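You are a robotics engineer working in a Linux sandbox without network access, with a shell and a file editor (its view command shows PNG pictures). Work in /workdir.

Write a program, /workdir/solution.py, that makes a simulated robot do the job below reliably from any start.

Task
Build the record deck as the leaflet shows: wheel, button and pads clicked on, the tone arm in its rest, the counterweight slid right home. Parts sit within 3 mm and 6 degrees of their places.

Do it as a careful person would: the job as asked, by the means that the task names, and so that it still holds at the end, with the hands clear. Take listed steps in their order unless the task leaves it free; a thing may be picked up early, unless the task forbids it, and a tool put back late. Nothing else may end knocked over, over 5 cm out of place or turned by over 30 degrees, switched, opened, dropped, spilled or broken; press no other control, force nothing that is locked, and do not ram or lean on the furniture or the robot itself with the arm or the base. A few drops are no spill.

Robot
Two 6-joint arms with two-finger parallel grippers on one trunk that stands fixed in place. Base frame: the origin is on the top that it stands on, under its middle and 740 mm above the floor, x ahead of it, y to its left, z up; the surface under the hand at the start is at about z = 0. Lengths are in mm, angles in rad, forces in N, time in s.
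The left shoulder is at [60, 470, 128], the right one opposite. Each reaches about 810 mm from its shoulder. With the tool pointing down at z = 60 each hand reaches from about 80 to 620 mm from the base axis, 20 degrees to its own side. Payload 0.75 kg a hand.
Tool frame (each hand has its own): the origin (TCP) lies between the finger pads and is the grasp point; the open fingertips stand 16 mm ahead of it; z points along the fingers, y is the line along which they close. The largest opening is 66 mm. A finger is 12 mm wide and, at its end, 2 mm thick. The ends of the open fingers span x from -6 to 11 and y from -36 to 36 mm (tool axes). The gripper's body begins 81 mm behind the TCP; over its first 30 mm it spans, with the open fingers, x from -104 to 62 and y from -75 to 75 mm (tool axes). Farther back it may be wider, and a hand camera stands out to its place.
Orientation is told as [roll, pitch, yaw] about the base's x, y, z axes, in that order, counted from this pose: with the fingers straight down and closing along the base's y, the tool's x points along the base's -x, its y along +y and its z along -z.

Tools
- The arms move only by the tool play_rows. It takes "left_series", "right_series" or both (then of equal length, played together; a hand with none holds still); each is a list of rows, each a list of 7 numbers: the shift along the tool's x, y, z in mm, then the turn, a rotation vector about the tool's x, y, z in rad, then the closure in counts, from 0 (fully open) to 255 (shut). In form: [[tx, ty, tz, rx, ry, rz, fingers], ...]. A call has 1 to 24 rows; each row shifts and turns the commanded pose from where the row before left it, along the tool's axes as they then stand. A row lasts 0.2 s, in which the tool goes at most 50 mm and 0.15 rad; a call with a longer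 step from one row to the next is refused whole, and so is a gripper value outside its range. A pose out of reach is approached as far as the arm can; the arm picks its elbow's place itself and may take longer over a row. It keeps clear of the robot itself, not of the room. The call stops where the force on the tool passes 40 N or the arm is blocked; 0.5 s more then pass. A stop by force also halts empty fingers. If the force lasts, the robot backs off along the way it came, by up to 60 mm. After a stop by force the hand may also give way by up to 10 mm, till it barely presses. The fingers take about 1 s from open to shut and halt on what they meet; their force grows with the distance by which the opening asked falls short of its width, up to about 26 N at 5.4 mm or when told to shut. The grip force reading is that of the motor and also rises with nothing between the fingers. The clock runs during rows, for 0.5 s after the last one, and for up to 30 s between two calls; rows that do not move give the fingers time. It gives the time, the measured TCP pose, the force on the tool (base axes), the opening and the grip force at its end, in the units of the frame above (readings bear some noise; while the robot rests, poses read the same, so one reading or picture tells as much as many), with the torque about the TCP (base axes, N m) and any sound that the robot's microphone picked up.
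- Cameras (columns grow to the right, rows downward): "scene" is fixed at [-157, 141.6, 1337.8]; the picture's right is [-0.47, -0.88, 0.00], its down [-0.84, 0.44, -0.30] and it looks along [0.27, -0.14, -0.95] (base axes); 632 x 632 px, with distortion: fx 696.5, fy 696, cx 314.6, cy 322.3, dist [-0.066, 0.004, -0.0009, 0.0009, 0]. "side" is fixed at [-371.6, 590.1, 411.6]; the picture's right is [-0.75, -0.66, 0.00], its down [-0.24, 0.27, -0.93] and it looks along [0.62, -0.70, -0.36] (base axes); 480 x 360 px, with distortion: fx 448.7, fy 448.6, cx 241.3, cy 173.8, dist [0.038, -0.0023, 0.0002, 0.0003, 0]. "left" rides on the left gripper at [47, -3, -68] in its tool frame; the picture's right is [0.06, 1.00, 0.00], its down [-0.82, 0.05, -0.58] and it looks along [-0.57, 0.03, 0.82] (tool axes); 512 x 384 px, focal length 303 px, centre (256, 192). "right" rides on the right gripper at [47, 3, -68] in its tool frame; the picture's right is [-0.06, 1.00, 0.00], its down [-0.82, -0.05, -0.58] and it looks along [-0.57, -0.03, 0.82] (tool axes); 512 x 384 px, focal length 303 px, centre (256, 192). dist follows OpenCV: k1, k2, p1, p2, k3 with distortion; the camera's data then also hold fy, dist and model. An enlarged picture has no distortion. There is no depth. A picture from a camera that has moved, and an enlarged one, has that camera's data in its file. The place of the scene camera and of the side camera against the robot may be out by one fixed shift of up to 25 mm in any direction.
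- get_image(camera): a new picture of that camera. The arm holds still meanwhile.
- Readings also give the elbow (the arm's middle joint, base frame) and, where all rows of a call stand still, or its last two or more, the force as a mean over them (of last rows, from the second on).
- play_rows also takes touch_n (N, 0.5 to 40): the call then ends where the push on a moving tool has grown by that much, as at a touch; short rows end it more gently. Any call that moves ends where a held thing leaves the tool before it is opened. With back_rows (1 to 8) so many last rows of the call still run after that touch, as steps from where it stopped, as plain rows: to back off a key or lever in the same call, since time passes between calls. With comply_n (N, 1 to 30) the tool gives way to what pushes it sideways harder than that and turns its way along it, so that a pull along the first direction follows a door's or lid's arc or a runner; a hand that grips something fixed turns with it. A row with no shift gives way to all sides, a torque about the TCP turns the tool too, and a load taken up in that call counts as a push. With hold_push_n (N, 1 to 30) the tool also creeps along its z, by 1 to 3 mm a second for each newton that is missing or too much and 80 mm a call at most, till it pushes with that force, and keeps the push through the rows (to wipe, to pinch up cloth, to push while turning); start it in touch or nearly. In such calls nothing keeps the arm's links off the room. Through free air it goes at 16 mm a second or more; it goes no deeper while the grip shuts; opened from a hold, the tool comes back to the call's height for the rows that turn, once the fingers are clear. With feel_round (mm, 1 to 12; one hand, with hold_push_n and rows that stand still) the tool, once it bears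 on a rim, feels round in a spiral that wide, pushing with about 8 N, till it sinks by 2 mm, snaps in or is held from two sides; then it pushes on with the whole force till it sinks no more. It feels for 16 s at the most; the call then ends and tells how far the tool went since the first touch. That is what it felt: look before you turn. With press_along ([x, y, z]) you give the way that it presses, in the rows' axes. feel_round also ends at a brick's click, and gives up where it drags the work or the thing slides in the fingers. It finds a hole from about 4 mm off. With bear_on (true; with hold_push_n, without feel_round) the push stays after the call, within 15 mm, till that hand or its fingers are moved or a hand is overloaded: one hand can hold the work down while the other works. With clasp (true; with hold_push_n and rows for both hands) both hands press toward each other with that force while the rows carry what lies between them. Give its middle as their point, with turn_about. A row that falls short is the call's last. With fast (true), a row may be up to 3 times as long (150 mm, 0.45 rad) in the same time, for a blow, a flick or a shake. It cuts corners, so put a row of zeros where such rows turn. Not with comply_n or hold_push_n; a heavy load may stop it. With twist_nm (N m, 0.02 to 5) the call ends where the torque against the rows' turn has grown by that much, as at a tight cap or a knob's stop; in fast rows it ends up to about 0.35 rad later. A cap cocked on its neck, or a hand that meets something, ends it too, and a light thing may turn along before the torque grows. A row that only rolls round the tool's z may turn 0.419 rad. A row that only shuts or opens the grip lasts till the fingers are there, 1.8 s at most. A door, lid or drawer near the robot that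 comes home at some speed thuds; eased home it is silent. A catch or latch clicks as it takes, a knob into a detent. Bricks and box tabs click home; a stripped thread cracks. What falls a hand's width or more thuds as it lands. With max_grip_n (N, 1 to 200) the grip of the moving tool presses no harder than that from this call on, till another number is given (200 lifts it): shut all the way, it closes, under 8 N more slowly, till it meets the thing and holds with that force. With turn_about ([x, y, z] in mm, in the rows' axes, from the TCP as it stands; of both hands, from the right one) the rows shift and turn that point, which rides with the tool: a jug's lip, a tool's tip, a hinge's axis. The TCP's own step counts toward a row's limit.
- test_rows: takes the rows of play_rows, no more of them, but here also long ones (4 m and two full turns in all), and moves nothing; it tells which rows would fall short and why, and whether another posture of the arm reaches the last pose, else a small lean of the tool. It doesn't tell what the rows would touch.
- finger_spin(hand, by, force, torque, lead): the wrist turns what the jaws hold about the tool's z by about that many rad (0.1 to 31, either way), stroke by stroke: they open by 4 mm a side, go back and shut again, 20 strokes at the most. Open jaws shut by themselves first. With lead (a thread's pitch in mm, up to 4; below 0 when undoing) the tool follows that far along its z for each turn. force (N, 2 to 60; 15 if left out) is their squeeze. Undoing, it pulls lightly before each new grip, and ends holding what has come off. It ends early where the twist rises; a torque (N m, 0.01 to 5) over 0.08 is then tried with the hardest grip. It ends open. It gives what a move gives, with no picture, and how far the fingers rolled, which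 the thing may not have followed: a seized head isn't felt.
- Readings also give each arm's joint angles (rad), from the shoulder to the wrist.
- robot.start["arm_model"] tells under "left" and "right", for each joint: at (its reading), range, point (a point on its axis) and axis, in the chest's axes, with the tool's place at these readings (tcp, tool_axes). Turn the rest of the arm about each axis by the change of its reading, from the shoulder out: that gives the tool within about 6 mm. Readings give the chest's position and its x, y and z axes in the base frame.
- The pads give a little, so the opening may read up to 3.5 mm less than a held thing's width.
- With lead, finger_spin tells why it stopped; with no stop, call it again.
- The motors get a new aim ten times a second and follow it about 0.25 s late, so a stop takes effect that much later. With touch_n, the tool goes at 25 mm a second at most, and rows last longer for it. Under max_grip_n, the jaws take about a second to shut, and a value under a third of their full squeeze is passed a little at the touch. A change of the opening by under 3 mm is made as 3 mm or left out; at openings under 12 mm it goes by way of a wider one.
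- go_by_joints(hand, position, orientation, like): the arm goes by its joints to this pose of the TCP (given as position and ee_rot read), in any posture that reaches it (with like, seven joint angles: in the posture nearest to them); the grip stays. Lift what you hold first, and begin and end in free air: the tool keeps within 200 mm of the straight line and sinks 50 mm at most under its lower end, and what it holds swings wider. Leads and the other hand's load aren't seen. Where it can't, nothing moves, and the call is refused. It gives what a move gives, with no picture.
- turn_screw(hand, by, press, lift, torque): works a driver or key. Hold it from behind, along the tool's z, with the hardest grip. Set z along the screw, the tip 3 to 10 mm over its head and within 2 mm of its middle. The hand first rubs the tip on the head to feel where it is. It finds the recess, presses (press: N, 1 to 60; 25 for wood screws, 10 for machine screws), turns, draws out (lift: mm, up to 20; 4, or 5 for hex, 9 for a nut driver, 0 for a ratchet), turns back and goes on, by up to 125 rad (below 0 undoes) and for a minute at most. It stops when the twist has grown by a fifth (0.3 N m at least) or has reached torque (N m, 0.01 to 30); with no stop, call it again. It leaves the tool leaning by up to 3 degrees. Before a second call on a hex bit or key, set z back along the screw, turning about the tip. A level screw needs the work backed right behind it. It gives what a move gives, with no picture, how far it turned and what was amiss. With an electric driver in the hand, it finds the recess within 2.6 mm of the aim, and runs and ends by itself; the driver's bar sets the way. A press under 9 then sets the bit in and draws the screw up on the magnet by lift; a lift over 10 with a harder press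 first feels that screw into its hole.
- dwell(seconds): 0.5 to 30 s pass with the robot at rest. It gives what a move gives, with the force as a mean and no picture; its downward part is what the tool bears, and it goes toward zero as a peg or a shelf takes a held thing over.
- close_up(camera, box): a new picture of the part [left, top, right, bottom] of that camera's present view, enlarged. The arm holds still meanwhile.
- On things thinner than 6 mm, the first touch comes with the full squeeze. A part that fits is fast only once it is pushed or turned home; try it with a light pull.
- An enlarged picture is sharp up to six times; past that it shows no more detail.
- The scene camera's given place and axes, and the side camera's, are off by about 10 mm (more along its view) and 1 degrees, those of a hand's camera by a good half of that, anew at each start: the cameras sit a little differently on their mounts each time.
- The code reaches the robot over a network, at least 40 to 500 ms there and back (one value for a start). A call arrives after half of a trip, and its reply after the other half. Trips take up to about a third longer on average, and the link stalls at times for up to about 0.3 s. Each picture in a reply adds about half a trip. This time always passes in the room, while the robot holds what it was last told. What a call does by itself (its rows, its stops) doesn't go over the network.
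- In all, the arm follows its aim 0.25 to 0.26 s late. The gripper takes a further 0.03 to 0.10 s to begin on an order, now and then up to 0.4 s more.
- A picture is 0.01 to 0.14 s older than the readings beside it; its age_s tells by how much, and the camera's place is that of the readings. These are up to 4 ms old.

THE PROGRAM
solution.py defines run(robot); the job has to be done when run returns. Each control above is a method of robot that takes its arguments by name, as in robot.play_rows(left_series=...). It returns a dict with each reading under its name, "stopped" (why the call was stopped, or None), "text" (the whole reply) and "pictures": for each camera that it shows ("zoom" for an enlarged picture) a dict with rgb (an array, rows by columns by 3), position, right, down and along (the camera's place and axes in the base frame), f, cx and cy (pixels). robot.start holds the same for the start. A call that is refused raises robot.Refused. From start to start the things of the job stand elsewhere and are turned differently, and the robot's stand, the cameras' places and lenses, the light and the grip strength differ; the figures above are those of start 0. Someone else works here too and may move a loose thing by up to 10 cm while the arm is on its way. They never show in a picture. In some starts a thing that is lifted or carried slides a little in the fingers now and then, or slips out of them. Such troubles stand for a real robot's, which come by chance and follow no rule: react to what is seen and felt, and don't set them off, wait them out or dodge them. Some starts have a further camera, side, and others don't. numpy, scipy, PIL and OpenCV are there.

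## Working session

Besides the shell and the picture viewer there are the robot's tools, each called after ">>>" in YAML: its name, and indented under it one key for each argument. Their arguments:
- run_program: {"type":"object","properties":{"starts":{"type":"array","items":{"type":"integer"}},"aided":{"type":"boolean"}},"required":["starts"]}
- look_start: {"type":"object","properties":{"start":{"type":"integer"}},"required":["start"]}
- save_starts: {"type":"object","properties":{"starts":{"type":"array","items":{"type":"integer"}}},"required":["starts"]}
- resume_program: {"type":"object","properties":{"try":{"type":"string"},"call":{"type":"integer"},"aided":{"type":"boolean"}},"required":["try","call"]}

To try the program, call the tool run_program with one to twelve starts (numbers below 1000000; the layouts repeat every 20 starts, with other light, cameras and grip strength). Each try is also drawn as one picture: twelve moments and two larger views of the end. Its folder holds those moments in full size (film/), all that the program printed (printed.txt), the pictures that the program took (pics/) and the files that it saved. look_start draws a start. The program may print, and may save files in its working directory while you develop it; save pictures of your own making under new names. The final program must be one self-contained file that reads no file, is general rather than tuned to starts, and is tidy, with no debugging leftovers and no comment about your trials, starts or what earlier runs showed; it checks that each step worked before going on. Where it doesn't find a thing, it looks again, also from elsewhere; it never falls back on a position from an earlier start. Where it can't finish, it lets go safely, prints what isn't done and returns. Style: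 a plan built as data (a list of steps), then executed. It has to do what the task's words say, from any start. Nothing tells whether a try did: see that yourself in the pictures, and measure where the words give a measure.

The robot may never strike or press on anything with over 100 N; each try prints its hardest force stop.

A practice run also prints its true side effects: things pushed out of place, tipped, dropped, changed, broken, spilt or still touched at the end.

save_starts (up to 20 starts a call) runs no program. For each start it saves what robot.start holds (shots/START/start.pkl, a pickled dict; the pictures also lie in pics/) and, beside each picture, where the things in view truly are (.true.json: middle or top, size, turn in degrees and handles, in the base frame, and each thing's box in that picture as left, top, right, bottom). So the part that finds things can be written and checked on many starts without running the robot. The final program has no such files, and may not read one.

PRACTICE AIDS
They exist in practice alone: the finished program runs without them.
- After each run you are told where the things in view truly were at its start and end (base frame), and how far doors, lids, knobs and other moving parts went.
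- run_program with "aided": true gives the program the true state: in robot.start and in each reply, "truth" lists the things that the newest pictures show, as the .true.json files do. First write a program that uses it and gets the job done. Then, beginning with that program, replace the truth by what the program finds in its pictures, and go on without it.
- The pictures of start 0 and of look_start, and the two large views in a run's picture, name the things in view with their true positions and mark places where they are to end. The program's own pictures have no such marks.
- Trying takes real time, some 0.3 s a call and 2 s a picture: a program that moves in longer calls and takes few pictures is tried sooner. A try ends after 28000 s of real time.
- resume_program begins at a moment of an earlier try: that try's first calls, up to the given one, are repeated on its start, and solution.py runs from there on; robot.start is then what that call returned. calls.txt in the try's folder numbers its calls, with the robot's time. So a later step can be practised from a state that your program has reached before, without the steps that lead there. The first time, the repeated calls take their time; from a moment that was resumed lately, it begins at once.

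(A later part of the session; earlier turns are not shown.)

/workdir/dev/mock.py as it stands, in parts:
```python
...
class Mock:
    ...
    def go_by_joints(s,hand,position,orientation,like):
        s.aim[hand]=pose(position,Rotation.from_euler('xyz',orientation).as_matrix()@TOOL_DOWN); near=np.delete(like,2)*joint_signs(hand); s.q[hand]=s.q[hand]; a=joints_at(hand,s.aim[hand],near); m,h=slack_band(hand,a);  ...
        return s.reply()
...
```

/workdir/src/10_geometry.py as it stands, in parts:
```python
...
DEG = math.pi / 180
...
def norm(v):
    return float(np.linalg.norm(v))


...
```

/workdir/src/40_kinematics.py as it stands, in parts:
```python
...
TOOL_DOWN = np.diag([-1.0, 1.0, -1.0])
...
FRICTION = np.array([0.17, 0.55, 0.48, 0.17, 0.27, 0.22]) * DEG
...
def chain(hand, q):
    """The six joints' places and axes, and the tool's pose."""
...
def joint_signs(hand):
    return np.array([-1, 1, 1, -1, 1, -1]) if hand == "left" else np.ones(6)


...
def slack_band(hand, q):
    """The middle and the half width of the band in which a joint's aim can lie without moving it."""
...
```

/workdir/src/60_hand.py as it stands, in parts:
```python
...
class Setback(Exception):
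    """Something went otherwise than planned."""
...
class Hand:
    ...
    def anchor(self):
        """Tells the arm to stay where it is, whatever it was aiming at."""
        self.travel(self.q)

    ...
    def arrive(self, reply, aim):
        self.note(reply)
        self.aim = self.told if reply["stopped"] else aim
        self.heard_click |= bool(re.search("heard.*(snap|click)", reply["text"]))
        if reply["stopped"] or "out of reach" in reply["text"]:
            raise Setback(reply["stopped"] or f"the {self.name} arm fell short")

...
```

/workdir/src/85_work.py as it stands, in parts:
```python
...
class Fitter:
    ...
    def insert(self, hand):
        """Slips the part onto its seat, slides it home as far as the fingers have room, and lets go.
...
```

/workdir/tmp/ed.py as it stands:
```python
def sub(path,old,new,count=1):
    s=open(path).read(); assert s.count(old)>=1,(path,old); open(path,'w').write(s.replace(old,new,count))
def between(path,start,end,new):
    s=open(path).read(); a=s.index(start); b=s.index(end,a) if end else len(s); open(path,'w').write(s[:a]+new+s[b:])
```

```bash
cd /workdir && cat src/80_shop.py src/82_survey.py src/90_run.py
```

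```text
# ---------------------------------------------------------------- the robot at its bench

PARKED = {"left": pose((330, 560, 260), TOOL_DOWN), "right": pose((330, -560, 260), TOOL_DOWN)}
# By how much a piece of the deck may have tilted and turned since it was last seen.
PLAY = {"plinth": (1e-4, 0.6 * DEG), "platter": (1.2 * DEG, 2 * DEG), "tone arm": (1e-4, 0.6 * DEG)}


class Shop:
    """Both hands and what is known of the bench."""

    def __init__(self, robot):
        self.robot, self.bench = robot, Bench()
        self.hands = [Hand(robot, name) for name in SHOULDER]

    def park(self, hand, beside=()):
        if norm(hand.tool[:3, 3] - PARKED[hand.name][:3, 3]) > 40:
            hand.transit(hand.posture(PARKED[hand.name]), self.bench.relief(hand.load, beside=beside))

    def go(self, hand, T, near=None, beside=()):
        """Takes a hand to a pose, beside the other arm if that is given, or else with that one out of the way."""
        q = hand.posture(T, near)
        if q is None:
            raise Setback(f"the {hand.name} arm can't get there")
        for other in self.hands:
            if other is not hand and not beside:
                self.park(other)
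        hand.transit(q, self.bench.relief(hand.load, beside=beside))

    def calibrate(self):
        """Has each hand look at the plinth from several sides, and from more of them while its views disagree."""
        calibration, unsure = Calibration(self.hands, self.bench["plinth"].T), self.hands
        for farther in (0, 30, 60):
            for hand, ((x, y), yaw, lean, distance) in itertools.product(unsure, CALIBRATION_VIEWS):
                point = apply(self.bench["plinth"].T, (x, y if hand.name == "left" else -y, 0))
                with contextlib.suppress(Setback):
                    self.go(hand, hand.viewpoint(point, (yaw + farther / 3) * DEG, lean * DEG, distance + farther))
                    calibration.views.append((hand, hand.look()))
            unsure = calibration.work_out()
            if not unsure:
                for name in ("plinth", *FURNITURE):
                    self.bench.place(name, calibration.plinth @ inv(calibration.guess) @ self.bench[name].T)
                return
        raise Setback("the hands' cameras can't be calibrated")

    def face(self, point, distance=190):
        """Takes the nearer hand, opened wide, to where its camera looks down on a point; gives that hand."""
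        relief = self.bench.relief()
        for hand in sorted(self.hands, key=lambda hand: norm(point - SHOULDER[hand.name])):
            for lean, yaw, farther in itertools.product((-15, 5, 25, -35), (0, 40, -40, 90, -90), (0, 40)):
                T = hand.viewpoint(point, yaw * DEG, lean * DEG, distance + farther)
                q = hand.posture(T)
                if q is not None and strain(q) < 2 and hand.is_clear(q, q, relief, 18, 22):
                    hand.set_opening(FULL_OPENING)
                    self.go(hand, T)
                    return hand
        raise Setback("no hand can look there")

    def confirm(self, part, hand):
        """Measures a loose part from where the hand is; it has to be about where it was thought to be, either way round."""
        view, kind = hand.look(around(part.corners, 10)), kind_of(part.name)
        hidden, middle = hidden_by(self.bench.others(part)), part.corners.mean(axis=0)
        upright = abs(part.T[2, 2]) > 0.999
        slack = spread(3, (0.4 if upright else 3) * DEG, (1e-4 if upright and kind.is_round else 4 * DEG), rise=1.2)

        def settled(T):
            starts = (T, slide(part.shape, [T], view, 10, 0.7, hidden))
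            return max((fit(part.shape, start, [view], slack, 3, 0.6, hidden, middle) for start in starts),
                       key=lambda f: f.evidence)

        rated = [(10, settled(part.T))] + ([(0, settled(part.T @ kind.flip))] if kind.is_round else [])
        best = max(rated, key=lambda r: r[0] + r[1].evidence)[1]
        if best.support < 0.35:
            raise Setback("it isn't where it was")
        part.T = best.T

    def refit(self, thing, views, point, *ignored):
        """Measures anew where a piece of the deck is near a point, in one view after another; the deck shifts with it.

        The platter may have spun, and tipped toward that point.
        """
        hidden, T = hidden_by(self.bench.others(thing, *ignored)), thing.T
        tilt, yaw = PLAY.get(thing.name, (1e-4, 1e-4))
        about = apply(inv(T), point)

        def settled(starts, view, reach=2, step=0.8):
            slack = spread(1.5, tilt, yaw, rise=0.6)
            return max((fit(thing.shape, start, [view], slack, reach, step, hidden, apply(T, about)) for start in starts),
                       key=lambda f: f.evidence)

        starts = [T]
        if thing.name == "platter":
            axis, about = unit(np.cross(Z, about)), np.zeros(3)
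            spun = settled([T @ pose(rotation=turn(Z * angle * DEG)) for angle in range(-30, 31, 5)], views[0], step=2).T
            starts = [spun] + [T @ pose(rotation=turn(axis * angle * DEG) @ turn(Z * spin))
                               for spin in (0, turn_of(inv(T) @ spun)[2]) for angle in (0, -2.5, 2.5, 5)]
        for view in views:
            best = settled(starts, view)
            if best.support < 0.4 and view is views[0]:
                turns = [T @ pose(rotation=turn(Z * k * yaw)) for k in range(-6, 7)]
                start = level_with(T, slide(thing.shape, turns, view, 15, 1, hidden), view)
                best = max(best, settled([start], view, reach=3), key=lambda f: f.evidence)
            if best.support < 0.2:
                raise Setback(f"the {thing.name} isn't where it was")
            T, starts, tilt, yaw = best.T, [best.T], min(tilt, 0.1 * DEG), min(yaw, 0.2 * DEG)
        shift = (T[:3, 3] - thing.T[:3, 3]) * (1, 1, 0)
        self.bench.place("plinth", shifted(self.bench["plinth"].T, shift))
        self.bench.place(thing.name, pose(thing.T[:3, 3], T[:3, :3]))
# ---------------------------------------------------------------- finding out where everything is

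TABLE_SPOTS = np.array([(x, y, 0.0) for x in range(-20, 661, 20) for y in range(-560, 561, 20)])
# What has to be kept clear of before it has been seen: parts anywhere, and something tall at the far side.
ANY_PART = block((-100, -700, 0), (790, 700, 90))
ANY_STAND = block((600, -330, 0), (790, 330, 280))
# Where the other big things are looked for, from the plinth; how far round that; the support that they need.
FURNITURE = {"left board": (LEFT_BOARD, (30, 280), 90, 0.45), "right board": (RIGHT_BOARD, (30, -280), 90, 0.4),
             "leaflet": (LEAFLET, (290, 0), 150, 0.3)}
# What one more view of a spot is worth, by the number of views that show it already.
VIEW_WORTH = np.array([1, 0.3, 0.06, 0.02])


def in_sight(view, points, relief):
    """Which points a view shows from steeply above, with nothing in the way."""
    rays = (view.eye - points) / (view.eye - points)[:, 2:]
    seen = view.shows(view.pixels(points), 12) & (np.hypot(rays[:, 0], rays[:, 1]) < 0.9)
    for rise in (12, 25, 50, 90, 160, 240):
        seen &= relief.under(points + rise * rays, 2) < points[:, 2] + rise
    return seen


class Survey:
    """Looks over the bench, and keeps the top views that it has taken."""

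    def __init__(self, shop):
        self.shop, self.bench, self.views = shop, shop.bench, []

    def look_over(self, points, weights, count, distance=330):
        """Takes up to so many top views, from where they show most that is new of some weighted points."""
        relief, sights, offers = self.bench.relief(), self.bench.relief(self.bench.get("unseen")), []
        for hand in self.shop.hands:
            hand.set_opening(FULL_OPENING)
            outlook = hand.outlook()
            for x, y, yaw in itertools.product(range(100, 581, 80), range(-560, 561, 80), (0, 50, -50)):
                T = hand.viewpoint(np.array([x, y, 0]), yaw * DEG, -15 * DEG, distance)
                q, outlook.camera = hand.posture(T), T @ hand.mount()
                if q is not None and strain(q) < 2 and hand.is_clear(q, q, relief, 18, 22):
                    offers.append((hand, T, outlook.eye, in_sight(outlook, points, sights)))
        eyes, chosen = [view.eye for view in self.views], []
        counts = sum((in_sight(view, points, sights) for view in self.views if view.eye[2] < distance),
                     np.zeros(len(points), int))
        for _ in range(count):
            worth = weights * VIEW_WORTH[np.minimum(counts, 3)]
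            offers = [offer for offer in offers if all(norm(offer[2] - eye) > 80 for eye in eyes)]
            best = max(offers, key=lambda offer: worth @ offer[3], default=None)
            if best is None or worth @ best[3] < 0.005 * weights.sum():
                break
            eyes, chosen, counts = eyes + [best[2]], chosen + [best], counts + best[3]
        for hand, T, *_ in sorted(chosen, key=lambda offer: (offer[0].name, offer[2][1])):
            with contextlib.suppress(Setback):
                self.shop.go(hand, T)
                self.views.append(hand.mosaic())

    def look_round(self, things, reach, count, **options):
        """Looks over the table within a reach of some things, the nearest part of it first."""
        points = TABLE_SPOTS + np.outer(self.bench.relief(self.bench.get("unseen")).under(TABLE_SPOTS, 0) + 12, Z)
        ways = [np.linalg.norm(np.maximum(abs(points - thing.corners.mean(axis=0)) - np.ptp(thing.corners, axis=0) / 2, 0)[:, :2], axis=1)
                for thing in things]
        weights = ramp(np.min(ways, axis=0), reach, reach / 3)
        self.look_over(points[weights > 0], weights[weights > 0], count, **options)

    def lay_out(self):
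        """Tells whether the plinth, the boards and the leaflet are each found, roughly, in one of the views."""
        def found(name, shape, near, reach, support):
            rough = [(sweep(shape, near, [view], reach, 15 * DEG, 5).T, view) for view in self.views]
            best, view = max(((sweep(shape, T, [view], 30, 4 * DEG, 3, rise=20), view) for T, view in rough),
                             key=lambda pair: pair[0].evidence)
            if best.support > support:
                self.bench.add(name, shape, level_with(near, best.T, view))
            return best.support > support

        return found("plinth", PLINTH, pose((300, 0, DECK_HEIGHT)), 170, 0.48) and all(
            found(name, shape, self.bench["plinth"].T @ pose((*place, -DECK_HEIGHT)), *more)
            for name, (shape, place, *more) in FURNITURE.items())

    def overview(self):
        """Finds the big things with the scene camera, or else with the hands from high above."""
        self.bench.add("post", POST, np.eye(4))
        self.bench.add("unseen", Shape(ANY_PART, ANY_STAND), np.eye(4))
        for hand in self.shop.hands:
            self.bench.add(hand.name + " base", ARM_BASE, pose(SHOULDER[hand.name] * (1, 1, 0)))
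        for hand in self.shop.hands:
            with contextlib.suppress(Setback):
                self.shop.park(hand)
        height, width = np.shape(self.shop.robot.start["pictures"]["scene"]["rgb"])[:2]
        picture = self.shop.robot.close_up(camera="scene", box=[0, 0, width, height])["pictures"]["zoom"]
        self.views.append(top_view([View(picture)], np.array([-50, -650]), np.array([1050, 650]), 0.7))
        for _ in range(3):
            if self.lay_out():
                self.views.clear()
                return self.bench.add("unseen", Shape(ANY_PART), np.eye(4))
            self.look_round([Thing("middle", PLINTH, pose((350, 0, 0)))], 400, 3, distance=430)
        raise Setback("the plinth, the boards and the leaflet aren't all seen")

    def find(self, parts, near):
        """Finds loose parts in views taken ever farther round some things, each in two views if that can be had.

        Gives those that stay missing.
        """
        unseen = self.bench.get("unseen")
        for reach, count in ((170, 3), (220, 4), (400, 5), (900, 6), (900, 6), (0, 0)):
            missing, leads = place_parts(parts, self.bench.others(*parts, unseen), self.views)
            self.bench.update((part.name, part) for part in parts if part not in missing)
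            if missing:
                if leads:
                    self.look_over(np.array(leads), np.ones(len(leads)), min(count, 2), distance=240)
                if count:
                    self.look_round(near, reach, count)
                continue
            middles, sights = np.array([part.corners.mean(axis=0) for part in parts]), self.bench.relief(*parts, unseen)
            seldom, before = sum(in_sight(view, middles, sights) for view in self.views) < 2, len(self.views)
            if seldom.any() and 0 < reach < 900:
                self.look_over(middles[seldom], np.ones(seldom.sum()), min(count, seldom.sum()))
            if len(self.views) == before:
                break
            parts = list(itertools.compress(parts, seldom))
        return missing

    def measure(self, thing):
        """Fits a board or the leaflet to the views, in which it may lie far from where it seemed to be."""
        swept = functools.partial(sweep, thing.shape, views=self.views, hidden=hidden_by([self.bench["plinth"]]))
        rough = swept(swept(thing.T, reach=90, yaw=5 * DEG, step=4).T, reach=25, yaw=DEG, step=3).T
        best = max((swept(T, reach=14, yaw=1.5 * DEG, step=2) for T in (thing.T, rough)), key=lambda f: f.evidence)
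        thing.T = best.T if best.support > 0.28 else thing.T

    def take_stock(self):
        """Measures the big things and finds all parts."""
        boards = [self.bench["left board"], self.bench["right board"]]
        self.look_round(boards, 170, 7)
        for name in FURNITURE:
            self.measure(self.bench[name])
        held = {name: self.bench[board].T @ place for name, (board, place, _) in HOLDERS.items()}
        missing = self.find([Thing(step.part, kind_of(step.part).shape, held.get(step.part)) for step in PLAN], boards)
        if missing:
            raise Setback("not found: " + ", ".join(part.name for part in missing))
        del self.bench["unseen"]

    def locate(self, part):
        """Finds a part anew, and any other loose one that is seen to have left its place."""
        loose = [self.bench[step.part] for step in PLAN if step.part not in self.bench.seated and step.part != part.name]
        self.look_round([part], 150, 2)
        gone = []
        for thing in loose:
            middle, hidden = thing.corners.mean(axis=0), hidden_by(self.bench.others(thing, part))
            views = [view for view in self.views if in_sight(view, middle[None], self.bench.relief(thing, part))[0]]
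            if views and fit(thing.shape, thing.T, views, spread(1.5, 2 * DEG), 2.5, 1.2, hidden, middle).support < 0.3:
                gone.append(thing)
        if part in self.find([part, *gone], [part, *gone]):
            raise Setback("it isn't found")
# ---------------------------------------------------------------- the job

# These carry other parts, which hide them and show whether they are in place.
CARRIERS = ("bearing", "spindle", "pillar")


def run(robot):
    shop = Shop(robot)
    try:
        survey = Survey(shop)
        survey.overview()
        shop.calibrate()
        survey.take_stock()
        fitters = [Fitter(shop, step) for step in PLAN]
        for fitter in fitters:
            fitter.attempt(fitter.fit_part)
        for fitter in fitters:
            if fitter.step.part not in CARRIERS:
                fitter.attempt(fitter.review)
        print("The deck is built.")
    except (Setback, robot.Refused) as why:
        undone = [step.part for step in PLAN if step.part not in shop.bench.seated]
        print(f"Stopped, as {why}. Not in place: {', '.join(undone) or 'nothing that is known'}.")
    for hand in shop.hands:
        with contextlib.suppress(Setback, robot.Refused):
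            shop.park(hand)
```

```bash
cd /workdir && cat src/85_work.py
```

```text
# ---------------------------------------------------------------- putting one part in its place

PAD_POINT = np.array([PAD_MIDDLE, 0, 10.0])
SEARCH = np.mgrid[-3.5:3.6:0.25, -3.5:3.6:0.25].reshape(2, -1).T
GIVE = 12.0
LOOSE_PIECES = ("platter", "tone arm")
PRESS_LEANS = np.array([0, 10, -10, 20, -20]) * DEG


def touching(point, rotation, opening):
    """The tool's pose with this rotation at which the lowest end of its fingertips is at a point."""
    corners = finger_ends(opening).corners @ rotation.T
    return pose(point - corners[corners[:, 2] < corners[:, 2].min() + 0.6].mean(axis=0), rotation)


def likeliest_mouth(stops):
    """Where a mouth truly is, given where a part's end came to a stop: near the low stops, away from the high ones."""
    belief = (1 + (SEARCH ** 2).sum(axis=1) / 2) ** -1.5
    for stop in stops:
        ways = np.linalg.norm(SEARCH - stop[:2], axis=1)
        is_low = stop[2] < np.median([other[2] for other in stops]) - 0.5
        belief *= 0.3 + (ramp(ways, 1.6, 0.6) if is_low else ramp(ways, 0.6, 1.4))
    return SEARCH[belief.argmax()]


class Fitter:
    """Does one step of the plan."""

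    def __init__(self, shop, step):
        self.shop, self.bench, self.hands = shop, shop.bench, shop.hands
        self.step, self.kind = step, kind_of(step.part)
        self.part, self.receiver = self.bench[step.part], self.bench[step.onto]
        self.is_on = self.clicked = False
        self.tips, self.tried, self.stops, self.presses = step.onto == "platter", [], [], 0

    @property
    def seat(self):
        return self.receiver.T @ self.step.seat

    @property
    def mouth(self):
        """Where the part's end begins to slide onto its seat."""
        return self.seat @ pose(self.step.depth * Z)

    @property
    def yaw(self):
        """How far the part is turned on its seat."""
        return turn_of(inv(self.seat) @ self.part.T)[2]

    def target(self):
        way_out = self.seat[:3, 2]
        return Station([self.seat @ spin for spin in self.kind.turns], self.bench.relief(self.part), way_out,
                       min(10, self.step.depth - 6) if way_out[2] > 0.9 else 0)

    def fetch(self):
        """Takes the part in a grasp in which it can be seated; it may be set down and taken anew for that."""
        for _ in range(5):
            target = self.target()
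            source = Station(self.kind.aliases(self.part.T), target.relief, shunned=self.tried)
            carry, is_direct = next_carry(self.hands, self.kind, source, target)
            if carry is None:
                raise Setback("no hand can take it")
            hand = self.take(carry)
            if hand and is_direct:
                return hand
            if hand:
                self.set_down(hand, self.kind.aliases(carry.leave.part))
        raise Setback("it can't be turned the right way")

    def take(self, carry):
        """Gives the hand that has taken the part, or None if a close look shows that the grasp won't do."""
        hand, part = carry.hand, self.part
        part.T = carry.take.part
        self.tried.append(carry.take.q)
        hand.set_opening(carry.take.opening)
        self.shop.go(hand, part.T @ carry.grasp.tool @ pose(-HOVER * Z), carry.take.q)
        self.shop.confirm(part, hand)
        if (angle_between(part.T[:3, 2], carry.take.part[:3, 2]) > 20 * DEG
                or Station([part.T], self.bench.relief(part)).hold(hand, carry.grasp) is None):
            return None
        tool = part.T @ carry.grasp.tool
        hand.move((tool @ pose(-16 * Z), 60), (tool, 30))
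        hand.set_opening(0)
        if abs(hand.opening + 1.5 - carry.grasp.width) > 3:
            self.let_go(hand, carry.take.opening)
            raise Setback("the fingers didn't close on it")
        hand.load, hand.load_pose = part, inv(hand.tool) @ part.T
        hand.move((shifted(hand.tool, 18 * Z), 25), loose=hand.light_joints(Z))
        hand.move((shifted(hand.tool, 30 * Z), 60))
        self.inspect(hand, firm=False)
        self.tried.pop()
        self.stops.clear()
        return hand

    def inspect(self, hand, firm=True):
        """Measures how the part sits in the fingers, in which it may have slid or swung."""
        shape = pad_shape(hand.opening + 1.3) if self.part.shape is PAD and hand.opening > 15 else self.part.shape
        view = hand.look(around(apply(hand.held, shape.corners), 9))
        T, axes, pivot = view.tool @ hand.load_pose, np.kron(np.eye(2), view.tool[:3, :3]), apply(view.tool, PAD_POINT)
        slack = axes @ np.diag(np.r_[2, 0.8, 2, np.array([2, 4, 2]) * DEG] ** 2) @ axes.T

        def settled(start, looseness=1.0):
            return fit(shape, start, [view], slack * looseness ** 2, 3 * looseness, 0.5, about=pivot)

        def slid(angle):
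            swung = nudged(T, np.r_[0, 0, 0, across * angle * DEG], pivot)
            return slide(shape, [shifted(swung, depth * along + aside * np.cross(across, along))
                                 for depth in (0, -5, 5, 10) for aside in range(-9, 10, 3)], view, 1.8, 0.7)

        across = view.tool[:3, 1]
        along = unit(view.camera[:3, 2] - across * (across @ view.camera[:3, 2]))
        far = max((settled(slid(angle)) for angle in (0, 9, -9, 19, -19, 30, -30)), key=lambda f: f.evidence)
        rated = [(0, settled(far.T)), (11, settled(T))] + [(12.5, settled(T, 0.1))] * firm
        best = max(rated, key=lambda r: r[0] + r[1].evidence)[1]
        if best.support < 0.3:
            raise Setback("it isn't seen in the fingers")
        hand.load_pose = inv(view.tool) @ best.T
        return best

    def hold_for(self, hand, station):
        hold = len(station.poses) and station.hold(hand, Grasp(inv(hand.load_pose), hand.opening + 1.5, 0))
        if not hold:
            raise Setback("it can't be brought there as it is held")
        return hold

    def set_down(self, hand, poses):
        hold = self.hold_for(hand, Station(poses, self.bench.relief(self.part), Z, 4))
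        tool = shifted(hold.part @ inv(hand.load_pose), hold.short * Z)
        self.shop.go(hand, shifted(tool, 40 * Z), hold.q)
        hand.move((shifted(tool, 10 * Z), 60), (tool, 20))
        self.let_go(hand, hold.opening)
        self.part.T = hold.part
        self.shop.confirm(self.part, hand)

    def let_go(self, hand, opening):
        if hand.load:
            self.part.T = hand.held
        hand.set_opening(opening)
        hand.load = None
        hand.move((hand.tool @ pose(-12 * Z), 30), (hand.tool @ pose(-HOVER * Z), 80))

    def sight(self, hand, hold):
        """Looks past the load at the seat, and notes where the thing that has it stands."""
        mouth, R = self.mouth[:3, 3], (hold.part @ inv(hand.load_pose))[:3, :3]
        relief, body, outlook = self.bench.relief(self.part), hand.body(), hand.outlook()
        for ahead, aside in itertools.product((105, 130, 160), (30, -30, 45, -45, 60, -60, 80, -80)):
            T = pose(mouth - R @ (8, aside, ahead), R)
            if (hand.posture(T, hold.q) is not None and relief.gap(apply(T, body), 11) > 12
                    and outlook.shows(outlook.pixels(apply(inv(T), around(mouth, 7)))).all()):
                break
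        else:
            return
        self.shop.go(hand, T, hold.q)
        self.refit(hand, hand.look(), hand.look(around(mouth, 24)))

    def refit(self, hand, *views):
        for view in views if hand.load else ():
            view.cover(self.part.shape, view.tool @ hand.load_pose)
        self.shop.refit(self.receiver, views, self.mouth[:3, 3], hand.load)

    def insert(self, hand):
        """Slips the part onto its seat, slides it home as far as the fingers have room, and lets go.

        A pad is left loose on its pin, by which it turns the platter back to its place.
        """
        for count in range(8):
            if count % 4 == 0 or self.step.onto in LOOSE_PIECES:
                self.sight(hand, self.hold_for(hand, self.target()))
            hold = self.hold_for(hand, self.target())
            spin, axis = inv(self.seat) @ hold.part, self.seat[:3, 2]
            aim = pose((*likeliest_mouth(self.stops), 0)) @ spin
            self.shop.go(hand, shifted(self.mouth @ aim @ inv(hand.load_pose), 22 * axis), hold.q)
            self.inspect(hand)
            hand.move((shifted(self.mouth @ aim @ inv(hand.load_pose), 6 * axis), 25))
            if self.slip_on(hand, aim):
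                break
            hand.move((shifted(hand.tool, 20 * axis), 25))
            self.inspect(hand)
        else:
            raise Setback("it doesn't slip onto its seat")
        self.is_on = True
        if self.tips:
            self.bench.place("platter", self.bench.home("platter"))
            hand.settle(hand.load_pose, self.seat)
        else:
            grip, force = pose(apply(inv(hand.load_pose), PAD_POINT)[2] * Z), 18 if axis[2] > 0.9 else 7
            end = self.seat @ pose((hold.short or -GIVE * self.step.clicks) * Z) @ spin
            hand.drive(hand.load_pose @ grip, end @ grip, force, not self.kind.is_round)
        self.let_go(hand, hold.opening)

    def slip_on(self, hand, aim):
        """Brings the part's end through the mouth, at a pose in its frame; tells whether it went in.

        The hand goes on, and follows the end sideways, for as long as that sinks.
        """
        with_turn, goal = not self.kind.is_round, self.mouth @ aim
        hand.settle(hand.load_pose, goal, with_turn)
        for stroke in range(8):
            before, is_firm = hand.miss(hand.load_pose, goal), stroke > 0 and not self.tips
            end = goal @ pose((*before[:2] * is_firm / 2, min(-3.5, before[2] - 3)))
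            push = min(2 * stroke, 4) * is_firm * (before[2] < 0)
            hand.ease(*hand.correction(hand.load_pose, end, with_turn), 9, hand.bend_for(-push * goal[:3, 2], goal[:3, 3]))
            height = hand.miss(hand.load_pose, goal)[2]
            if height < -1.7 - self.tips:
                self.inspect(hand)
                if self.tips:
                    self.refit(hand, hand.look())
                miss = hand.miss(hand.load_pose, self.mouth @ aim)
                if norm(miss[:2]) > (5 if miss[2] < -3.5 else 2.8) or goal[2, 3] - self.mouth[2, 3] > 4:
                    return False
                if miss[2] < -1.5 - self.tips / 2:
                    return True
            if height > before[2] - 0.15:
                self.stops += [hand.miss(hand.load_pose, self.mouth)] * (not self.tips)
                if stroke >= 2:
                    break
        return False

    def standing_out(self, hand):
        """Measures how the part stands on its seat; gives how far it stands out, or None if it isn't there."""
        step, shape = self.step, self.part.shape
        view = hand.look(around(apply(self.seat, shape.corners), step.depth / 2 + 10))
        if step.onto in LOOSE_PIECES:
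            self.refit(hand, hand.look())
        home, axis, hidden = self.seat, self.seat[:3, 2], hidden_by(self.bench.others(self.part))
        slack = spread(0.5, 1.5 * DEG, 1e-4 if self.kind.is_round else 3 * DEG, axis, 2)

        def best_from(starts):
            return max((fit(shape, T, [view], slack, 1.5, 0.6, hidden) for T in starts), key=lambda f: f.evidence)

        best = best_from(shifted(home, out * axis) for out in np.arange(0, step.depth, 2.5))
        if not self.kind.is_round:
            pitch = 2.5 / np.ptp(shape.corners[:, :2], axis=0).max()
            best = best_from(best.T @ pose(rotation=turn(Z * k * pitch)) for k in range(-3, 4))
        miss = difference(inv(home) @ best.T, np.eye(4))
        if best.support < 0.25 or norm(miss[:2]) > 2 or norm(miss[3:6 if shape is TONE_ARM else 5]) > 4.5 * DEG:
            return None
        self.part.T = home @ pose(miss[2] * Z, turn(miss[5] * Z))
        return miss[2]

    def touches(self, poses, grasps, relief, hands):
        """The cheapest way for one of some hands to bring its empty fingers into one of some grasps, or None."""
        return next(iter(Station(poses, relief, Z, shunned=self.tried).offers(hands, grasps)), None)

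    def approach(self, touch, beside=()):
        """Brings a hand to 6 mm above a touch; gives the touched frame in the tool's."""
        if touch is None:
            raise Setback("no hand can press it")
        hand, tool = touch.hand, touch.take.part @ touch.grasp.tool
        self.tried.append(touch.take.q)
        hand.set_opening(touch.take.opening)
        self.shop.go(hand, tool @ pose(-HOVER * Z), touch.take.q, beside)
        hand.move((shifted(tool, 14 * Z), 80), (shifted(tool, 6 * Z), 40))
        self.tried.pop()
        return inv(touch.grasp.tool)

    @staticmethod
    def withdraw(hand):
        hand.move((shifted(hand.tool, 10 * Z), 40), (shifted(hand.tool, 10 * Z) @ pose(-45 * Z), 80))

    def crown_touch(self, hands, beside=()):
        opening, top = self.kind.crown
        grasps = [Grasp(touching((0, 0, 0), turn(Y * lean) @ TOOL_DOWN, opening), opening - 9, 3 * abs(lean))
                  for lean in PRESS_LEANS]
        spins = HALF_TURNS if self.part.shape is REST else ANY_TURN
        return self.touches([self.part.T @ pose(top * Z) @ spin for spin in spins], grasps,
                            self.bench.relief(self.part, beside=beside), hands)

    def press(self, out, touch, beside=()):
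        """Presses on the part with two fingertips till it clicks or goes no farther; gives the hand."""
        rider, hand, crown = self.approach(touch, beside), touch.hand, touch.take.part
        hand.settle(rider, crown)
        hand.heard_click = False
        hand.drive(rider, crown @ pose(-(out + GIVE) * Z), 26)
        self.withdraw(hand)
        return hand

    def press_braced(self, out):
        """Presses a pad while the other hand holds down the platter's rim across from it; gives a hand that looks on."""
        level = self.bench.home("platter")
        across = heading(self.receiver.T @ self.step.seat) + math.pi
        rim = pose(level[:3, 3], turn(Z * across)) @ pose((82, 0, 13.3))
        grasps = [Grasp(touching((0, 0, 0), turn(Y * lean * DEG) @ turn(Z * spin * DEG) @ TOOL_DOWN, 2), -7,
                        abs(spin) / 90 + (28 - lean) / 6) for lean in (16, 28) for spin in range(-90, 91, 30)]
        pairs = []
        for holder, presser in itertools.permutations(self.hands):
            brace = self.touches([rim], grasps, self.bench.relief(self.receiver), [holder])
            arm = brace and holder.as_things(brace.take.q)
            touch = brace and self.crown_touch([presser], arm)
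            if touch:
                pairs.append((brace.cost + touch.cost, brace, touch, arm))
        _, brace, touch, arm = min(pairs, key=lambda pair: pair[0], default=(None,) * 4)
        rider = self.approach(brace)
        brace.hand.settle(rider, rim)
        brace.hand.heard_click = False
        brace.hand.drive(rider, rim, 5)
        brace.hand.stiffen(-14 * Z)
        self.shop.park(self.press(out, touch, arm), arm)
        brace.hand.drive(rider, rim, 5)
        self.withdraw(brace.hand)
        return self.shop.face(self.mouth[:3, 3])

    def pinch(self, middle, width, *pinched):
        """Closes the fingers along a frame's y axis, their tips at its origin, and opens them again; gives the hand."""
        grasps = [Grasp(pose(rotation=turn(Y * lean) @ TOOL_DOWN) @ pose((-FINGER_MIDDLE, 0, -PAD_END)), width, abs(lean))
                  for lean in PRESS_LEANS]
        touch = self.touches([middle @ half for half in HALF_TURNS], grasps, self.bench.relief(*pinched), self.hands)
        rider, hand = self.approach(touch), touch.hand
        hand.settle(rider, touch.take.part)
        hand.move((touch.take.part @ inv(rider), 25))
        hand.set_opening(0)
        return hand

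    def squeeze(self, out):
        """Pinches the weight and the tone arm's hub together, so that nothing pushes the deck; gives the hand."""
        width = min(FULL_OPENING - 9, 34 + 1.5 * out)
        middle = self.receiver.T @ pose((6 + max(out / 4, out + 17 - width / 2), 0, 13.3), turn(Z * math.pi / 2))
        hand = self.pinch(middle, width, self.part, self.receiver)
        hand.ease(np.zeros(6), hand.light_joints(Z))
        self.let_go(hand, width + 9)
        return hand

    def square_rest(self):
        """Turns the rest back to its place by pinching its fork, while it is seen to be off."""
        for _ in range(3):
            if abs(self.yaw) < 2.5 * DEG:
                return
            hand = self.pinch(self.seat @ pose(60 * Z), 20, self.part, self.bench["tone arm"])
            hand.ease(np.zeros(6), hand.light_joints(Z))
            self.let_go(hand, 29)
            self.secure(self.shop.face(self.mouth[:3, 3]))

    def square_platter(self):
        """Turns the platter back to its place by pinching this pad, while it is seen to be off."""
        for _ in range(4):
            yaw = turn_of(inv(self.bench.home("platter")) @ self.receiver.T)[2]
            if abs(yaw) < 1.5 * DEG:
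                return
            stroke = float(np.clip(yaw, -12 * DEG, 12 * DEG))
            level = self.bench.home("platter") @ pose(rotation=turn(Z * (yaw - stroke)))
            width = 24 + 2 * abs(stroke) * norm(self.step.seat[:2, 3])
            self.let_go(self.pinch(level @ self.step.seat @ pose(4 * Z), width, self.part), width + 9)
            self.bench.place("platter", level)
            hand = self.shop.face(self.mouth[:3, 3])
            self.refit(hand, hand.look())

    def is_home(self, out):
        """A part that should click has to be heard or pressed twice, and the weight has to be squeezed."""
        if self.step.clicks:
            return out < 2.2 and (self.clicked or self.presses > 1)
        if self.presses or self.step.part in self.bench.seated:
            return out < 2.2
        return out < 1 and self.kind.crown is not None

    def secure(self, hand):
        """Presses the part till it is home."""
        for is_last in (False, False, False, True):
            self.clicked |= any(either.heard_click for either in self.hands)
            out = self.standing_out(hand)
            if out is None:
                hand = self.shop.face(self.mouth[:3, 3], 150)
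                out = self.standing_out(hand)
            if out is None:
                self.is_on = False
                raise Setback("it isn't on its seat")
            if self.is_home(out):
                self.part.T = self.seat @ pose(rotation=turn(self.yaw * Z))
                self.bench.seated[self.step.part] = self.step
                return
            if is_last:
                raise Setback("it doesn't go home")
            if self.tips:
                hand = self.press_braced(out)
            else:
                hand = self.press(out, self.crown_touch(self.hands)) if self.kind.crown else self.squeeze(out)
            self.presses += 1

    def back_off(self):
        """Draws the hands back after a setback; gives the one that still has the part, or None."""
        keeper = None
        for hand in self.hands:
            hand.anchor()
            if hand.load:
                hand.set_opening(0)
                self.part.T = hand.held
            if hand.load and hand.opening < 3:
                fall = 0 if self.is_on else self.bench.relief(self.part).gap(self.part.corners, 0)
                hand.load, self.part.T = None, shifted(self.part.T, -fall * Z)
            if hand.load and not self.is_on:
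                way = self.seat[:3, 2] if norm(hand.held[:3, 3] - self.mouth[:3, 3]) < 12 else Z
                hand.move((shifted(hand.tool, 20 * way), 20), loose=hand.light_joints(way))
                keeper = hand
            elif hand.load or self.bench.relief().gap(apply(hand.tool, hand.body()), 18) < 20:
                self.let_go(hand, hand.opening + 10 * (hand.closure == 255 and hand.opening > 3))
        return keeper

    def put_aside(self, hand):
        """Sets the part down on a free spot, in a way in which it rests or else as it is held."""
        relief = self.bench.relief(self.part)
        try:
            self.set_down(hand, [A for T in stopovers(relief, hand, self.kind) for A in self.kind.aliases(T)])
        except Setback:
            if hand.load is None:
                raise
            attitudes = [spin @ pose(rotation=hand.held[:3, :3]) for spin in ANY_TURN]
            self.set_down(hand, [shifted(T, spot - apply(T, self.kind.middle) * (1, 1, 0) - apply(T, self.part.shape.corners)[:, 2].min() * Z)
                                 for spot in free_spots(relief, hand, 30) for T in attitudes])

    def recover(self, persist):
        """Gets ready for a new attempt, with the part as it is if asked to persist; gives the hand to go on with."""
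        hand = self.back_off()
        if hand:
            with contextlib.suppress(Setback):
                self.inspect(hand)
                if persist:
                    return hand
            return self.put_aside(hand)
        if not self.is_on:
            Survey(self.shop).locate(self.part)
            miss = difference(inv(self.seat) @ self.kind.aliases(self.part.T)[0], np.eye(4))
            self.is_on = persist and norm(miss[:2]) < 2.5 and -4 < miss[2] < self.step.depth
        return self.shop.face(self.mouth[:3, 3]) if self.is_on else None

    def attempt(self, work, attempts=7):
        """Does some work, which is given a hand, anew after each setback."""
        for count in range(attempts):
            try:
                return work(self.recover(persist=count % 2 == 1) if count else None)
            except (Setback, self.shop.robot.Refused) as why:
                print(f"{self.step.part}: {why}")
        with contextlib.suppress(Setback):
            hand = self.back_off()
            if hand:
                self.put_aside(hand)
        raise Setback(f"the {self.step.part} can't be put in its place")

    def fit_part(self, hand):
        if not self.is_on:
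            self.bench.seated.pop(self.step.part, None)
            hand = hand or self.fetch()
            self.clicked, self.presses = False, 0
            for either in self.hands:
                either.heard_click = False
            self.insert(hand)
        self.secure(hand)

    def review(self, hand):
        """Looks once more whether the part is in its place, and puts that right if it isn't."""
        self.fit_part(hand or (self.shop.face(self.mouth[:3, 3]) if self.is_on else None))
        if self.tips:
            self.square_platter()
        if self.part.shape is REST:
            self.square_rest()
```

```bash
cd /workdir && cp -r src src_bak_ctx11 && echo '{"pkl":1,"attempts":6}' > dev/cfg.json && python3 - <<'EOF'
exec(open('/workdir/tmp/ed.py').read())
between('src/60_hand.py','    def travel(self, q):','    def anchor(self):','''    def is_roundabout(self, q):
        """Whether the joints' straight way to a posture bulges so much that the robot would pick a way of its own."""
        path = np.array([chain(self.name, at)[2][:3, 3] for at in np.linspace(self.q, q, 25)])
        line = np.linspace(path[0], path[-1], 25)
        bulge = np.linalg.norm(path[:, None] - line, axis=2).min(axis=1).max()
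        return bulge > 160 or path[:, 2].min() < line[:, 2].min() - 35

    def travel(self, q):
        """Goes straight by the joints to these readings, by halves where the way is roundabout or refused."""
        if not self.is_roundabout(q):
            middle, half = slack_band(self.name, q)
            ahead = q + middle + half * np.clip((q - self.q) / FRICTION, -1, 1)
            aim = chain(self.name, ahead)[2]
            try:
                return self.arrive(self.robot.go_by_joints(
                    hand=self.name, position=aim[:3, 3].tolist(),
                    orientation=Rotation.from_matrix(aim[:3, :3] @ TOOL_DOWN).as_euler("xyz").tolist(),
                    like=np.insert(ahead * joint_signs(self.name), 2, 0).tolist()), aim)
            except self.robot.Refused as why:
                if abs(q - self.q).max() < 20 * DEG:
                    raise Setback(f"the {self.name} arm won't go there ({why})")
        self.travel((self.q + q) / 2)
        self.travel(q)

''')
EOF
sed -n 118,150p src/60_hand.py; cat dev/trace.py; cat dev/mock.py
```

```text
    def detour(self, ups, overs, goal, is_free):
        """A way from one of some postures to one of some others by the fewest stops with the arm drawn in, or None."""
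        stops = set(itertools.product((self.q[0], self.q[0] / 2, goal[0] / 2, goal[0]), (self.q[5], 0, goal[5])))
        ways = [[up] for up in ups]
        for way in ways:
            over = next((q for q in overs if len(way) > 1 and is_free(way[-1], q)), None)
            if over is not None:
                return way + [over]
            for waist, spin in sorted(stops, key=lambda stop: norm(stop - (self.q + goal)[[0, 5]] / 2)):
                if is_free(way[-1], np.r_[waist, DRAWN_IN, spin]):
                    stops.remove((waist, spin))
                    ways.append(way + [np.r_[waist, DRAWN_IN, spin]])
        return None

    def transit(self, goal, relief):
        """Goes to a posture: straight up, over everything by the joints, and straight down."""
        up, *onward = self.route(goal, relief)
        if up is not self.q:
            self.move((self.tool_at(up), 120))
        for q in onward:
            self.travel(q)
        if onward[-1] is not goal:
            self.move((self.tool_at(goal), 100))

    def is_roundabout(self, q):
        """Whether the joints' straight way to a posture bulges so much that the robot would pick a way of its own."""
        path = np.array([chain(self.name, at)[2][:3, 3] for at in np.linspace(self.q, q, 25)])
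        line = np.linspace(path[0], path[-1], 25)
        bulge = np.linalg.norm(path[:, None] - line, axis=2).min(axis=1).max()
        return bulge > 160 or path[:, 2].min() < line[:, 2].min() - 35

    def travel(self, q):
# dev only: logging, snapshots, checkpoints
import pickle, time, os, sys, traceback, json
np.set_printoptions(precision=1,suppress=True,linewidth=200)
U6=np.array([1,1,1,DEG,DEG,DEG])
_LOG=open('log.txt','w',buffering=1); _D=[0]; _R=[None]; _FITS=[]; _N=[0]
CFG=json.load(open('/workdir/dev/cfg.json'))
def say(*a): _LOG.write(' '*_D[0]+' '.join(str(x) for x in a)+'\n')
def fmt(v): return '('+' '.join('%.1f'%x for x in v)+')'
class Spy:
    def __init__(s,robot): s.r=robot; s.start=robot.start; s.Refused=robot.Refused; s.n=0; s.log=[]; s.truth={}; s.clock=0; _R[0]=s
    def __getattr__(s,name):
        f=getattr(s.r,name)
        def call(**kw):
            r=f(**kw); s.n+=1; s.clock=r.get('clock',s.clock)
            s.log.append((name,kw,{k:v for k,v in r.items() if k not in('pictures',)}))
            extra=' '.join(l for l in r['text'].split('\n') if not l.startswith(('left_','right_','chest','clock','left joints','right joints','truth','stops so far'))).strip()
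            if extra and name not in('get_image','close_up'): say('#',s.n,name,'|',extra[:300])
            return r
        return call
_fit=fit
def fit(shape,T,views,*a,**k):
    r=_fit(shape,T,views,*a,**k); _FITS.append((shape,T,views,r)); return r
def snap(v,items,tag,hidden=None):
    im=np.clip(255*(v.rgb[:,:,::-1]/255)**.75,0,255).astype(np.uint8).copy()
    for shape,T in items:
        for p in seen_edges(shape,T,v,.5)[2]: x,y=np.round(p).astype(int); im[y,x]=(255,0,255)
    _N[0]+=1; n='v%03d_%s'%(_N[0],tag.replace(' ','')); cv2.putText(im,n,(4,14),0,.5,(0,255,255),1); cv2.imwrite(n+'.jpg',im)
    if CFG.get('pkl'): pickle.dump((tag,v.rgb.astype(np.uint8),v.f,v.centre,v.camera,v.covered,[T for _,T in items],getattr(v,'tool',None)),open(n+'.pkl','wb'))
def traced(cls,name,post=None,shot=False):
    f=getattr(cls,name)
    def g(self,*a,**k):
        n0=len(_FITS); r=None; err=''
        _D[0]+=1
        try: r=f(self,*a,**k); return r
        except Setback as e: err='!! '+str(e)[:80]; raise
        finally:
            _D[0]-=1; extra=''
            if shot and len(_FITS)>n0:
                k_=[i for i,x in enumerate(_FITS[n0:]) if x[3] is r]; sh,T0,vs,(T,s,ev,_)=_FITS[n0+k_[0]] if k_ else max(_FITS[n0:],key=lambda x:x[3][2]); extra='s%.2f%s d%s'%(s,' h%d'%k_[0] if k_ else '',fmt(difference(T,_FITS[n0][1])/U6))
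                tag=getattr(getattr(self,'part',None) or a[0],'name','')
                for v in vs: snap(v,[(sh,T)],tag+'_'+name)
                extra+=' v%d'%_N[0]; del _FITS[n0:]
            try: p=post(self,r,*a,**k) if post else ''
            except Exception as e: p='(post %s)'%e
            say(name,'#%d'%_R[0].n,extra,p,err)
    setattr(cls,name,g)
def _end(h,goal): return fmt(apply(inv(goal),h.held[:3,3]))+' rot'+fmt(turn_of(inv(goal)@h.held)/DEG)
def _F(h): return 'F'+fmt(h.reply[h.name+'_ft_force'])
traced(Shop,'confirm',shot=True); traced(Shop,'refit',lambda s,r,t,*a:'rot'+fmt(turn_of(t.T)/DEG),shot=True)
traced(Fitter,'inspect',lambda s,r,h,**k:'open %.1f'%h.opening,shot=True)
traced(Fitter,'standing_out',lambda s,r,h:str(r if r is None else round(r,1)),shot=True)
traced(Fitter,'take',lambda s,r,c:'%s cost %.1f lean %.0f w%.0f op%.0f short%d tool%s'%(c.hand.name,c.cost,angle_between(c.grasp.tool[:3,2],-Z)/DEG,c.grasp.width,c.take.opening,c.leave.short,fmt(c.grasp.tool[:3,3])))
traced(Fitter,'set_down'); traced(Fitter,'press'); traced(Fitter,'press_braced'); traced(Fitter,'approach',lambda s,r,t,*a:'%s cost %.1f q%s'%(t.hand.name,t.cost,fmt(t.take.q/DEG))); traced(Fitter,'squeeze'); traced(Shop,'face')
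traced(Fitter,'slip_on',lambda s,r,h,g:'%s %s %s'%(r,_path(h,h.load_pose,s.mouth@g),_F(h)))
_E=[]; _ease=Hand.ease
def _ease2(s,change,loose,rows=6,bend=0.):
    try: _ease(s,change,loose,rows,bend)
    finally: _E.append((s.tool,float(norm(np.linalg.pinv(s.levers(s.tool[:3,3])[:3].T)@(bend*STIFFNESS)))*1e3))
Hand.ease=_ease2
def _path(s,rider,goal):
    o=' '.join(fmt(apply(inv(goal),(T@rider)[:3,3]))+('%.0f'%F if F else '') for T,F in _E); del _E[:]; return o
traced(Hand,'settle',lambda s,r,rider,g,*a:_path(s,rider,g))
traced(Hand,'drive',lambda s,r,rider,g,*a:_path(s,rider,g)+' '+_F(s))
_wo=Calibration.work_out
def _wo2(s): r=_wo(s); say('cal',s.solve(),[h.name for h in r]); del _FITS[:]; return r
Calibration.work_out=_wo2
_let=Fitter.let_go
def _let_go(s,h,o):
    if h.load: say('let go at',_end(h,s.seat),_F(h))
    _let(s,h,o)
_drive=Hand.drive
def _drive2(s,*a):
    r=_drive(s,*a)
    if CFG.get('drivepic'): snap(s.look(),[],'driven')
    return r
Hand.drive=_drive2
Fitter.let_go=_let_go
def checkpoint(shop,tag):
    st=dict(things={k:t.T for k,t in shop.bench.items()},seated=shop.bench.seated,hands=[{k:getattr(h,k) for k in('flaws','told_mount','aim','closure','trim')} for h in shop.hands],call=_R[0].n+CFG.get('base',0))
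    pickle.dump(st,open('ck_%s.pkl'%tag.replace(' ',''),'wb')); say('== CHECKPOINT',tag,'call',st['call'],'clock',_R[0].clock)
def _pp(parts,known,views):
    t0=time.process_time(); r,leads=_pp0(parts,known,views); del _FITS[:]
    say('place_parts',len(views),'views; missing',[p.name for p in r],'%.0fs'%(time.process_time()-t0),' '.join(p.name+fmt(p.corners.mean(0)) for p in parts if p not in r and len(parts)<5),'leads',*map(fmt,leads)); return r,leads
_pp0=place_parts; place_parts=_pp
def pack(v): return dict(rgb=cv2.imencode('.png',np.clip(v.rgb,0,255).astype(np.uint8))[1],covered=np.packbits(v.covered),f=v.f,centre=v.centre,camera=v.camera)
def _dump(S,name,before):
    shop=S.shop; pickle.dump(dict(before=before,after={k:t.T for k,t in shop.bench.items()},seated=list(shop.bench.seated),views=[pack(v) for v in S.views],flaws=[h.flaws for h in shop.hands],mounts=[h.told_mount for h in shop.hands],start={k:v for k,v in shop.robot.start.items() if k!='pictures'}),open(name,'wb'))
def _dumping(name,file):
    f=getattr(Survey,name)
    def g(S,*a):
        before={k:t.T for k,t in S.bench.items()}; n=_R[0].n
        try: return f(S,*a)
        finally: _dump(S,file.replace('#',str(n)),before)
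    setattr(Survey,name,g)
_dumping('take_stock','survey.pkl'); _dumping('locate','locate#.pkl')
_run=run
def experiment(robot): _run(robot)
_print=print
def print(*a): say('PRINT',*a); _print(*a)
_att=Fitter.attempt
def _att2(s,work,attempts=7): say('==',s.step.part,work.__name__,'clock',_R[0].clock,'cpu %.0f'%time.process_time()); return _att(s,work,CFG.get('attempts',attempts))
Fitter.attempt=_att2
traced(Fitter,'square_platter'); traced(Fitter,'square_rest'); traced(Fitter,'pinch'); traced(Fitter,'back_off'); traced(Survey,'locate',lambda s,r,p:fmt(p.corners.mean(0))); traced(Fitter,'put_aside')
def run(robot):
    robot=Spy(robot); t0=time.time()
    try: experiment(robot)
    except Exception: say(traceback.format_exc()); print('FAILED',traceback.format_exc()[-300:])
    pickle.dump(robot.log,open('calls.pkl','wb')); import resource; say('calls',robot.n,'real',time.time()-t0,'cpu',time.process_time(),'MB',resource.getrusage(resource.RUSAGE_SELF).ru_maxrss//1024)
if CFG.get('restyaw'):
    _ins=Fitter.insert
    def _ins2(s,h):
        st=s.step
        if st.part=='rest': s.step=st._replace(seat=st.seat@pose(rotation=turn(Z*CFG['restyaw']*DEG)))
        try: _ins(s,h)
        finally: s.step=st
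    Fitter.insert=_ins2
# mock.py N... : whole job on a kinematic mock (no vision, no contact); N<20 true layout, else tmp/sv<N>.pkl
import sys; _a=sys.argv[1:]; sys.argv=['x']; exec(open('/workdir/dev/plan2.py').read())
class Mock:
    class Refused(Exception): pass
    def __init__(s,shop):
        s.shop=shop; s.start=shop.robot.start; s.q={h.name:h.q.copy() for h in shop.hands}; s.aim={h.name:h.told for h in shop.hands}; s.open={h.name:66. for h in shop.hands}; s.width=0; s.n=0; s.t=0
    def reply(s,text=''):
        r=dict(stopped=None,text=text); s.n+=1
        for n,q in s.q.items():
            T=chain(n,q)[2]; r.update({n+'_position':T[:3,3],n+'_ee_rot':Rotation.from_matrix(T[:3,:3]@TOOL_DOWN).as_euler('xyz'),n+'_joint angles':np.insert(q*joint_signs(n),2,0),n+'_gripper_width':s.open[n]})
        return r
    def follow(s,n,near):
        a=joints_at(n,s.aim[n],near); m,h=slack_band(n,s.q[n]); bad=joint_room(a)<.9*DEG or a is near
        s.q[n]=np.clip(s.q[n],a-m-h,a-m+h); return 'out of reach' if bad else ''
    def play_rows(s,**k):
        text=''
        for n in s.q:
            for r in k.get(n+'_series',()):
                assert norm(r[:3])<50.01 and norm(r[3:6])<.1501 and type(r[6]) is int; s.t+=.2
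                s.aim[n]=s.aim[n]@pose(r[:3],turn(r[3:6])); text+=s.follow(n,s.q[n]); s.open[n]=max(66*(1-r[6]/255),s.width-1.5 if r[6]==255 else 0)
        return s.reply(text)
    def go_by_joints(s,hand,position,orientation,like):
        s.aim[hand]=pose(position,Rotation.from_euler('xyz',orientation).as_matrix()@TOOL_DOWN); near=np.delete(like,2)*joint_signs(hand); s.q[hand]=s.q[hand]; a=joints_at(hand,s.aim[hand],near); m,h=slack_band(hand,a); s.q[hand]=np.clip(s.q[hand],a-m-h,a-m+h)
        return s.reply()
Hand.look=lambda s,*a:None; Shop.confirm=lambda *a:None; Fitter.inspect=lambda *a,**k:None; Fitter.refit=lambda *a:None; Survey.locate=lambda *a:None
_Y={}
def _so(s,h):
    k=_Y[s]=_Y.get(s,0)+1; s.part.T=s.seat@pose(rotation=turn(Z*.1*(s.step.part=='rest' and k<4))); return 1.5
Fitter.standing_out=_so
_take=Fitter.take; LOG=[]
def take(s,c): s.shop.robot.width=c.grasp.width; LOG.append('%s:%s%.0f'%(s.step.part[:3],c.hand.name[0],c.cost)); return _take(s,c)
Fitter.take=take
_det=Hand.detour
def det(s,*a): r=_det(s,*a); LOG.append('detour%d'%len(r or ())); return r
Hand.detour=det
_sight=Fitter.sight
def sight(s,h,hold):
    n=s.shop.robot.n; _sight(s,h,hold)
    if n==s.shop.robot.n: LOG.append('NOSIGHT')
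Fitter.sight=sight
print0=print
def print(*a): LOG.append('['+' '.join(map(str,a))+']')
for s in map(int,_a):
    shop=loadtrue(s) if s<20 else loadsv('tmp/sv%d.pkl'%s)[0]; B=shop.bench; B.pop('unseen',None); B.add('post',POST,np.eye(4)); del LOG[:]
    for h in shop.hands: B.add(h.name+' base',ARM_BASE,pose(SHOULDER[h.name]*(1,1,0)))
    shop.robot=Mock(shop)
    for h in shop.hands: h.robot=shop.robot
    _Shop=Shop; Shop=lambda r:shop; Survey.overview=Survey.take_stock=lambda s:None; shop.calibrate=lambda:None; t0=time.time()
    run(shop.robot); Shop=_Shop
    print0(s,' '.join(LOG),shop.robot.n,'calls %.0fs'%(time.time()-t0),flush=True)
```

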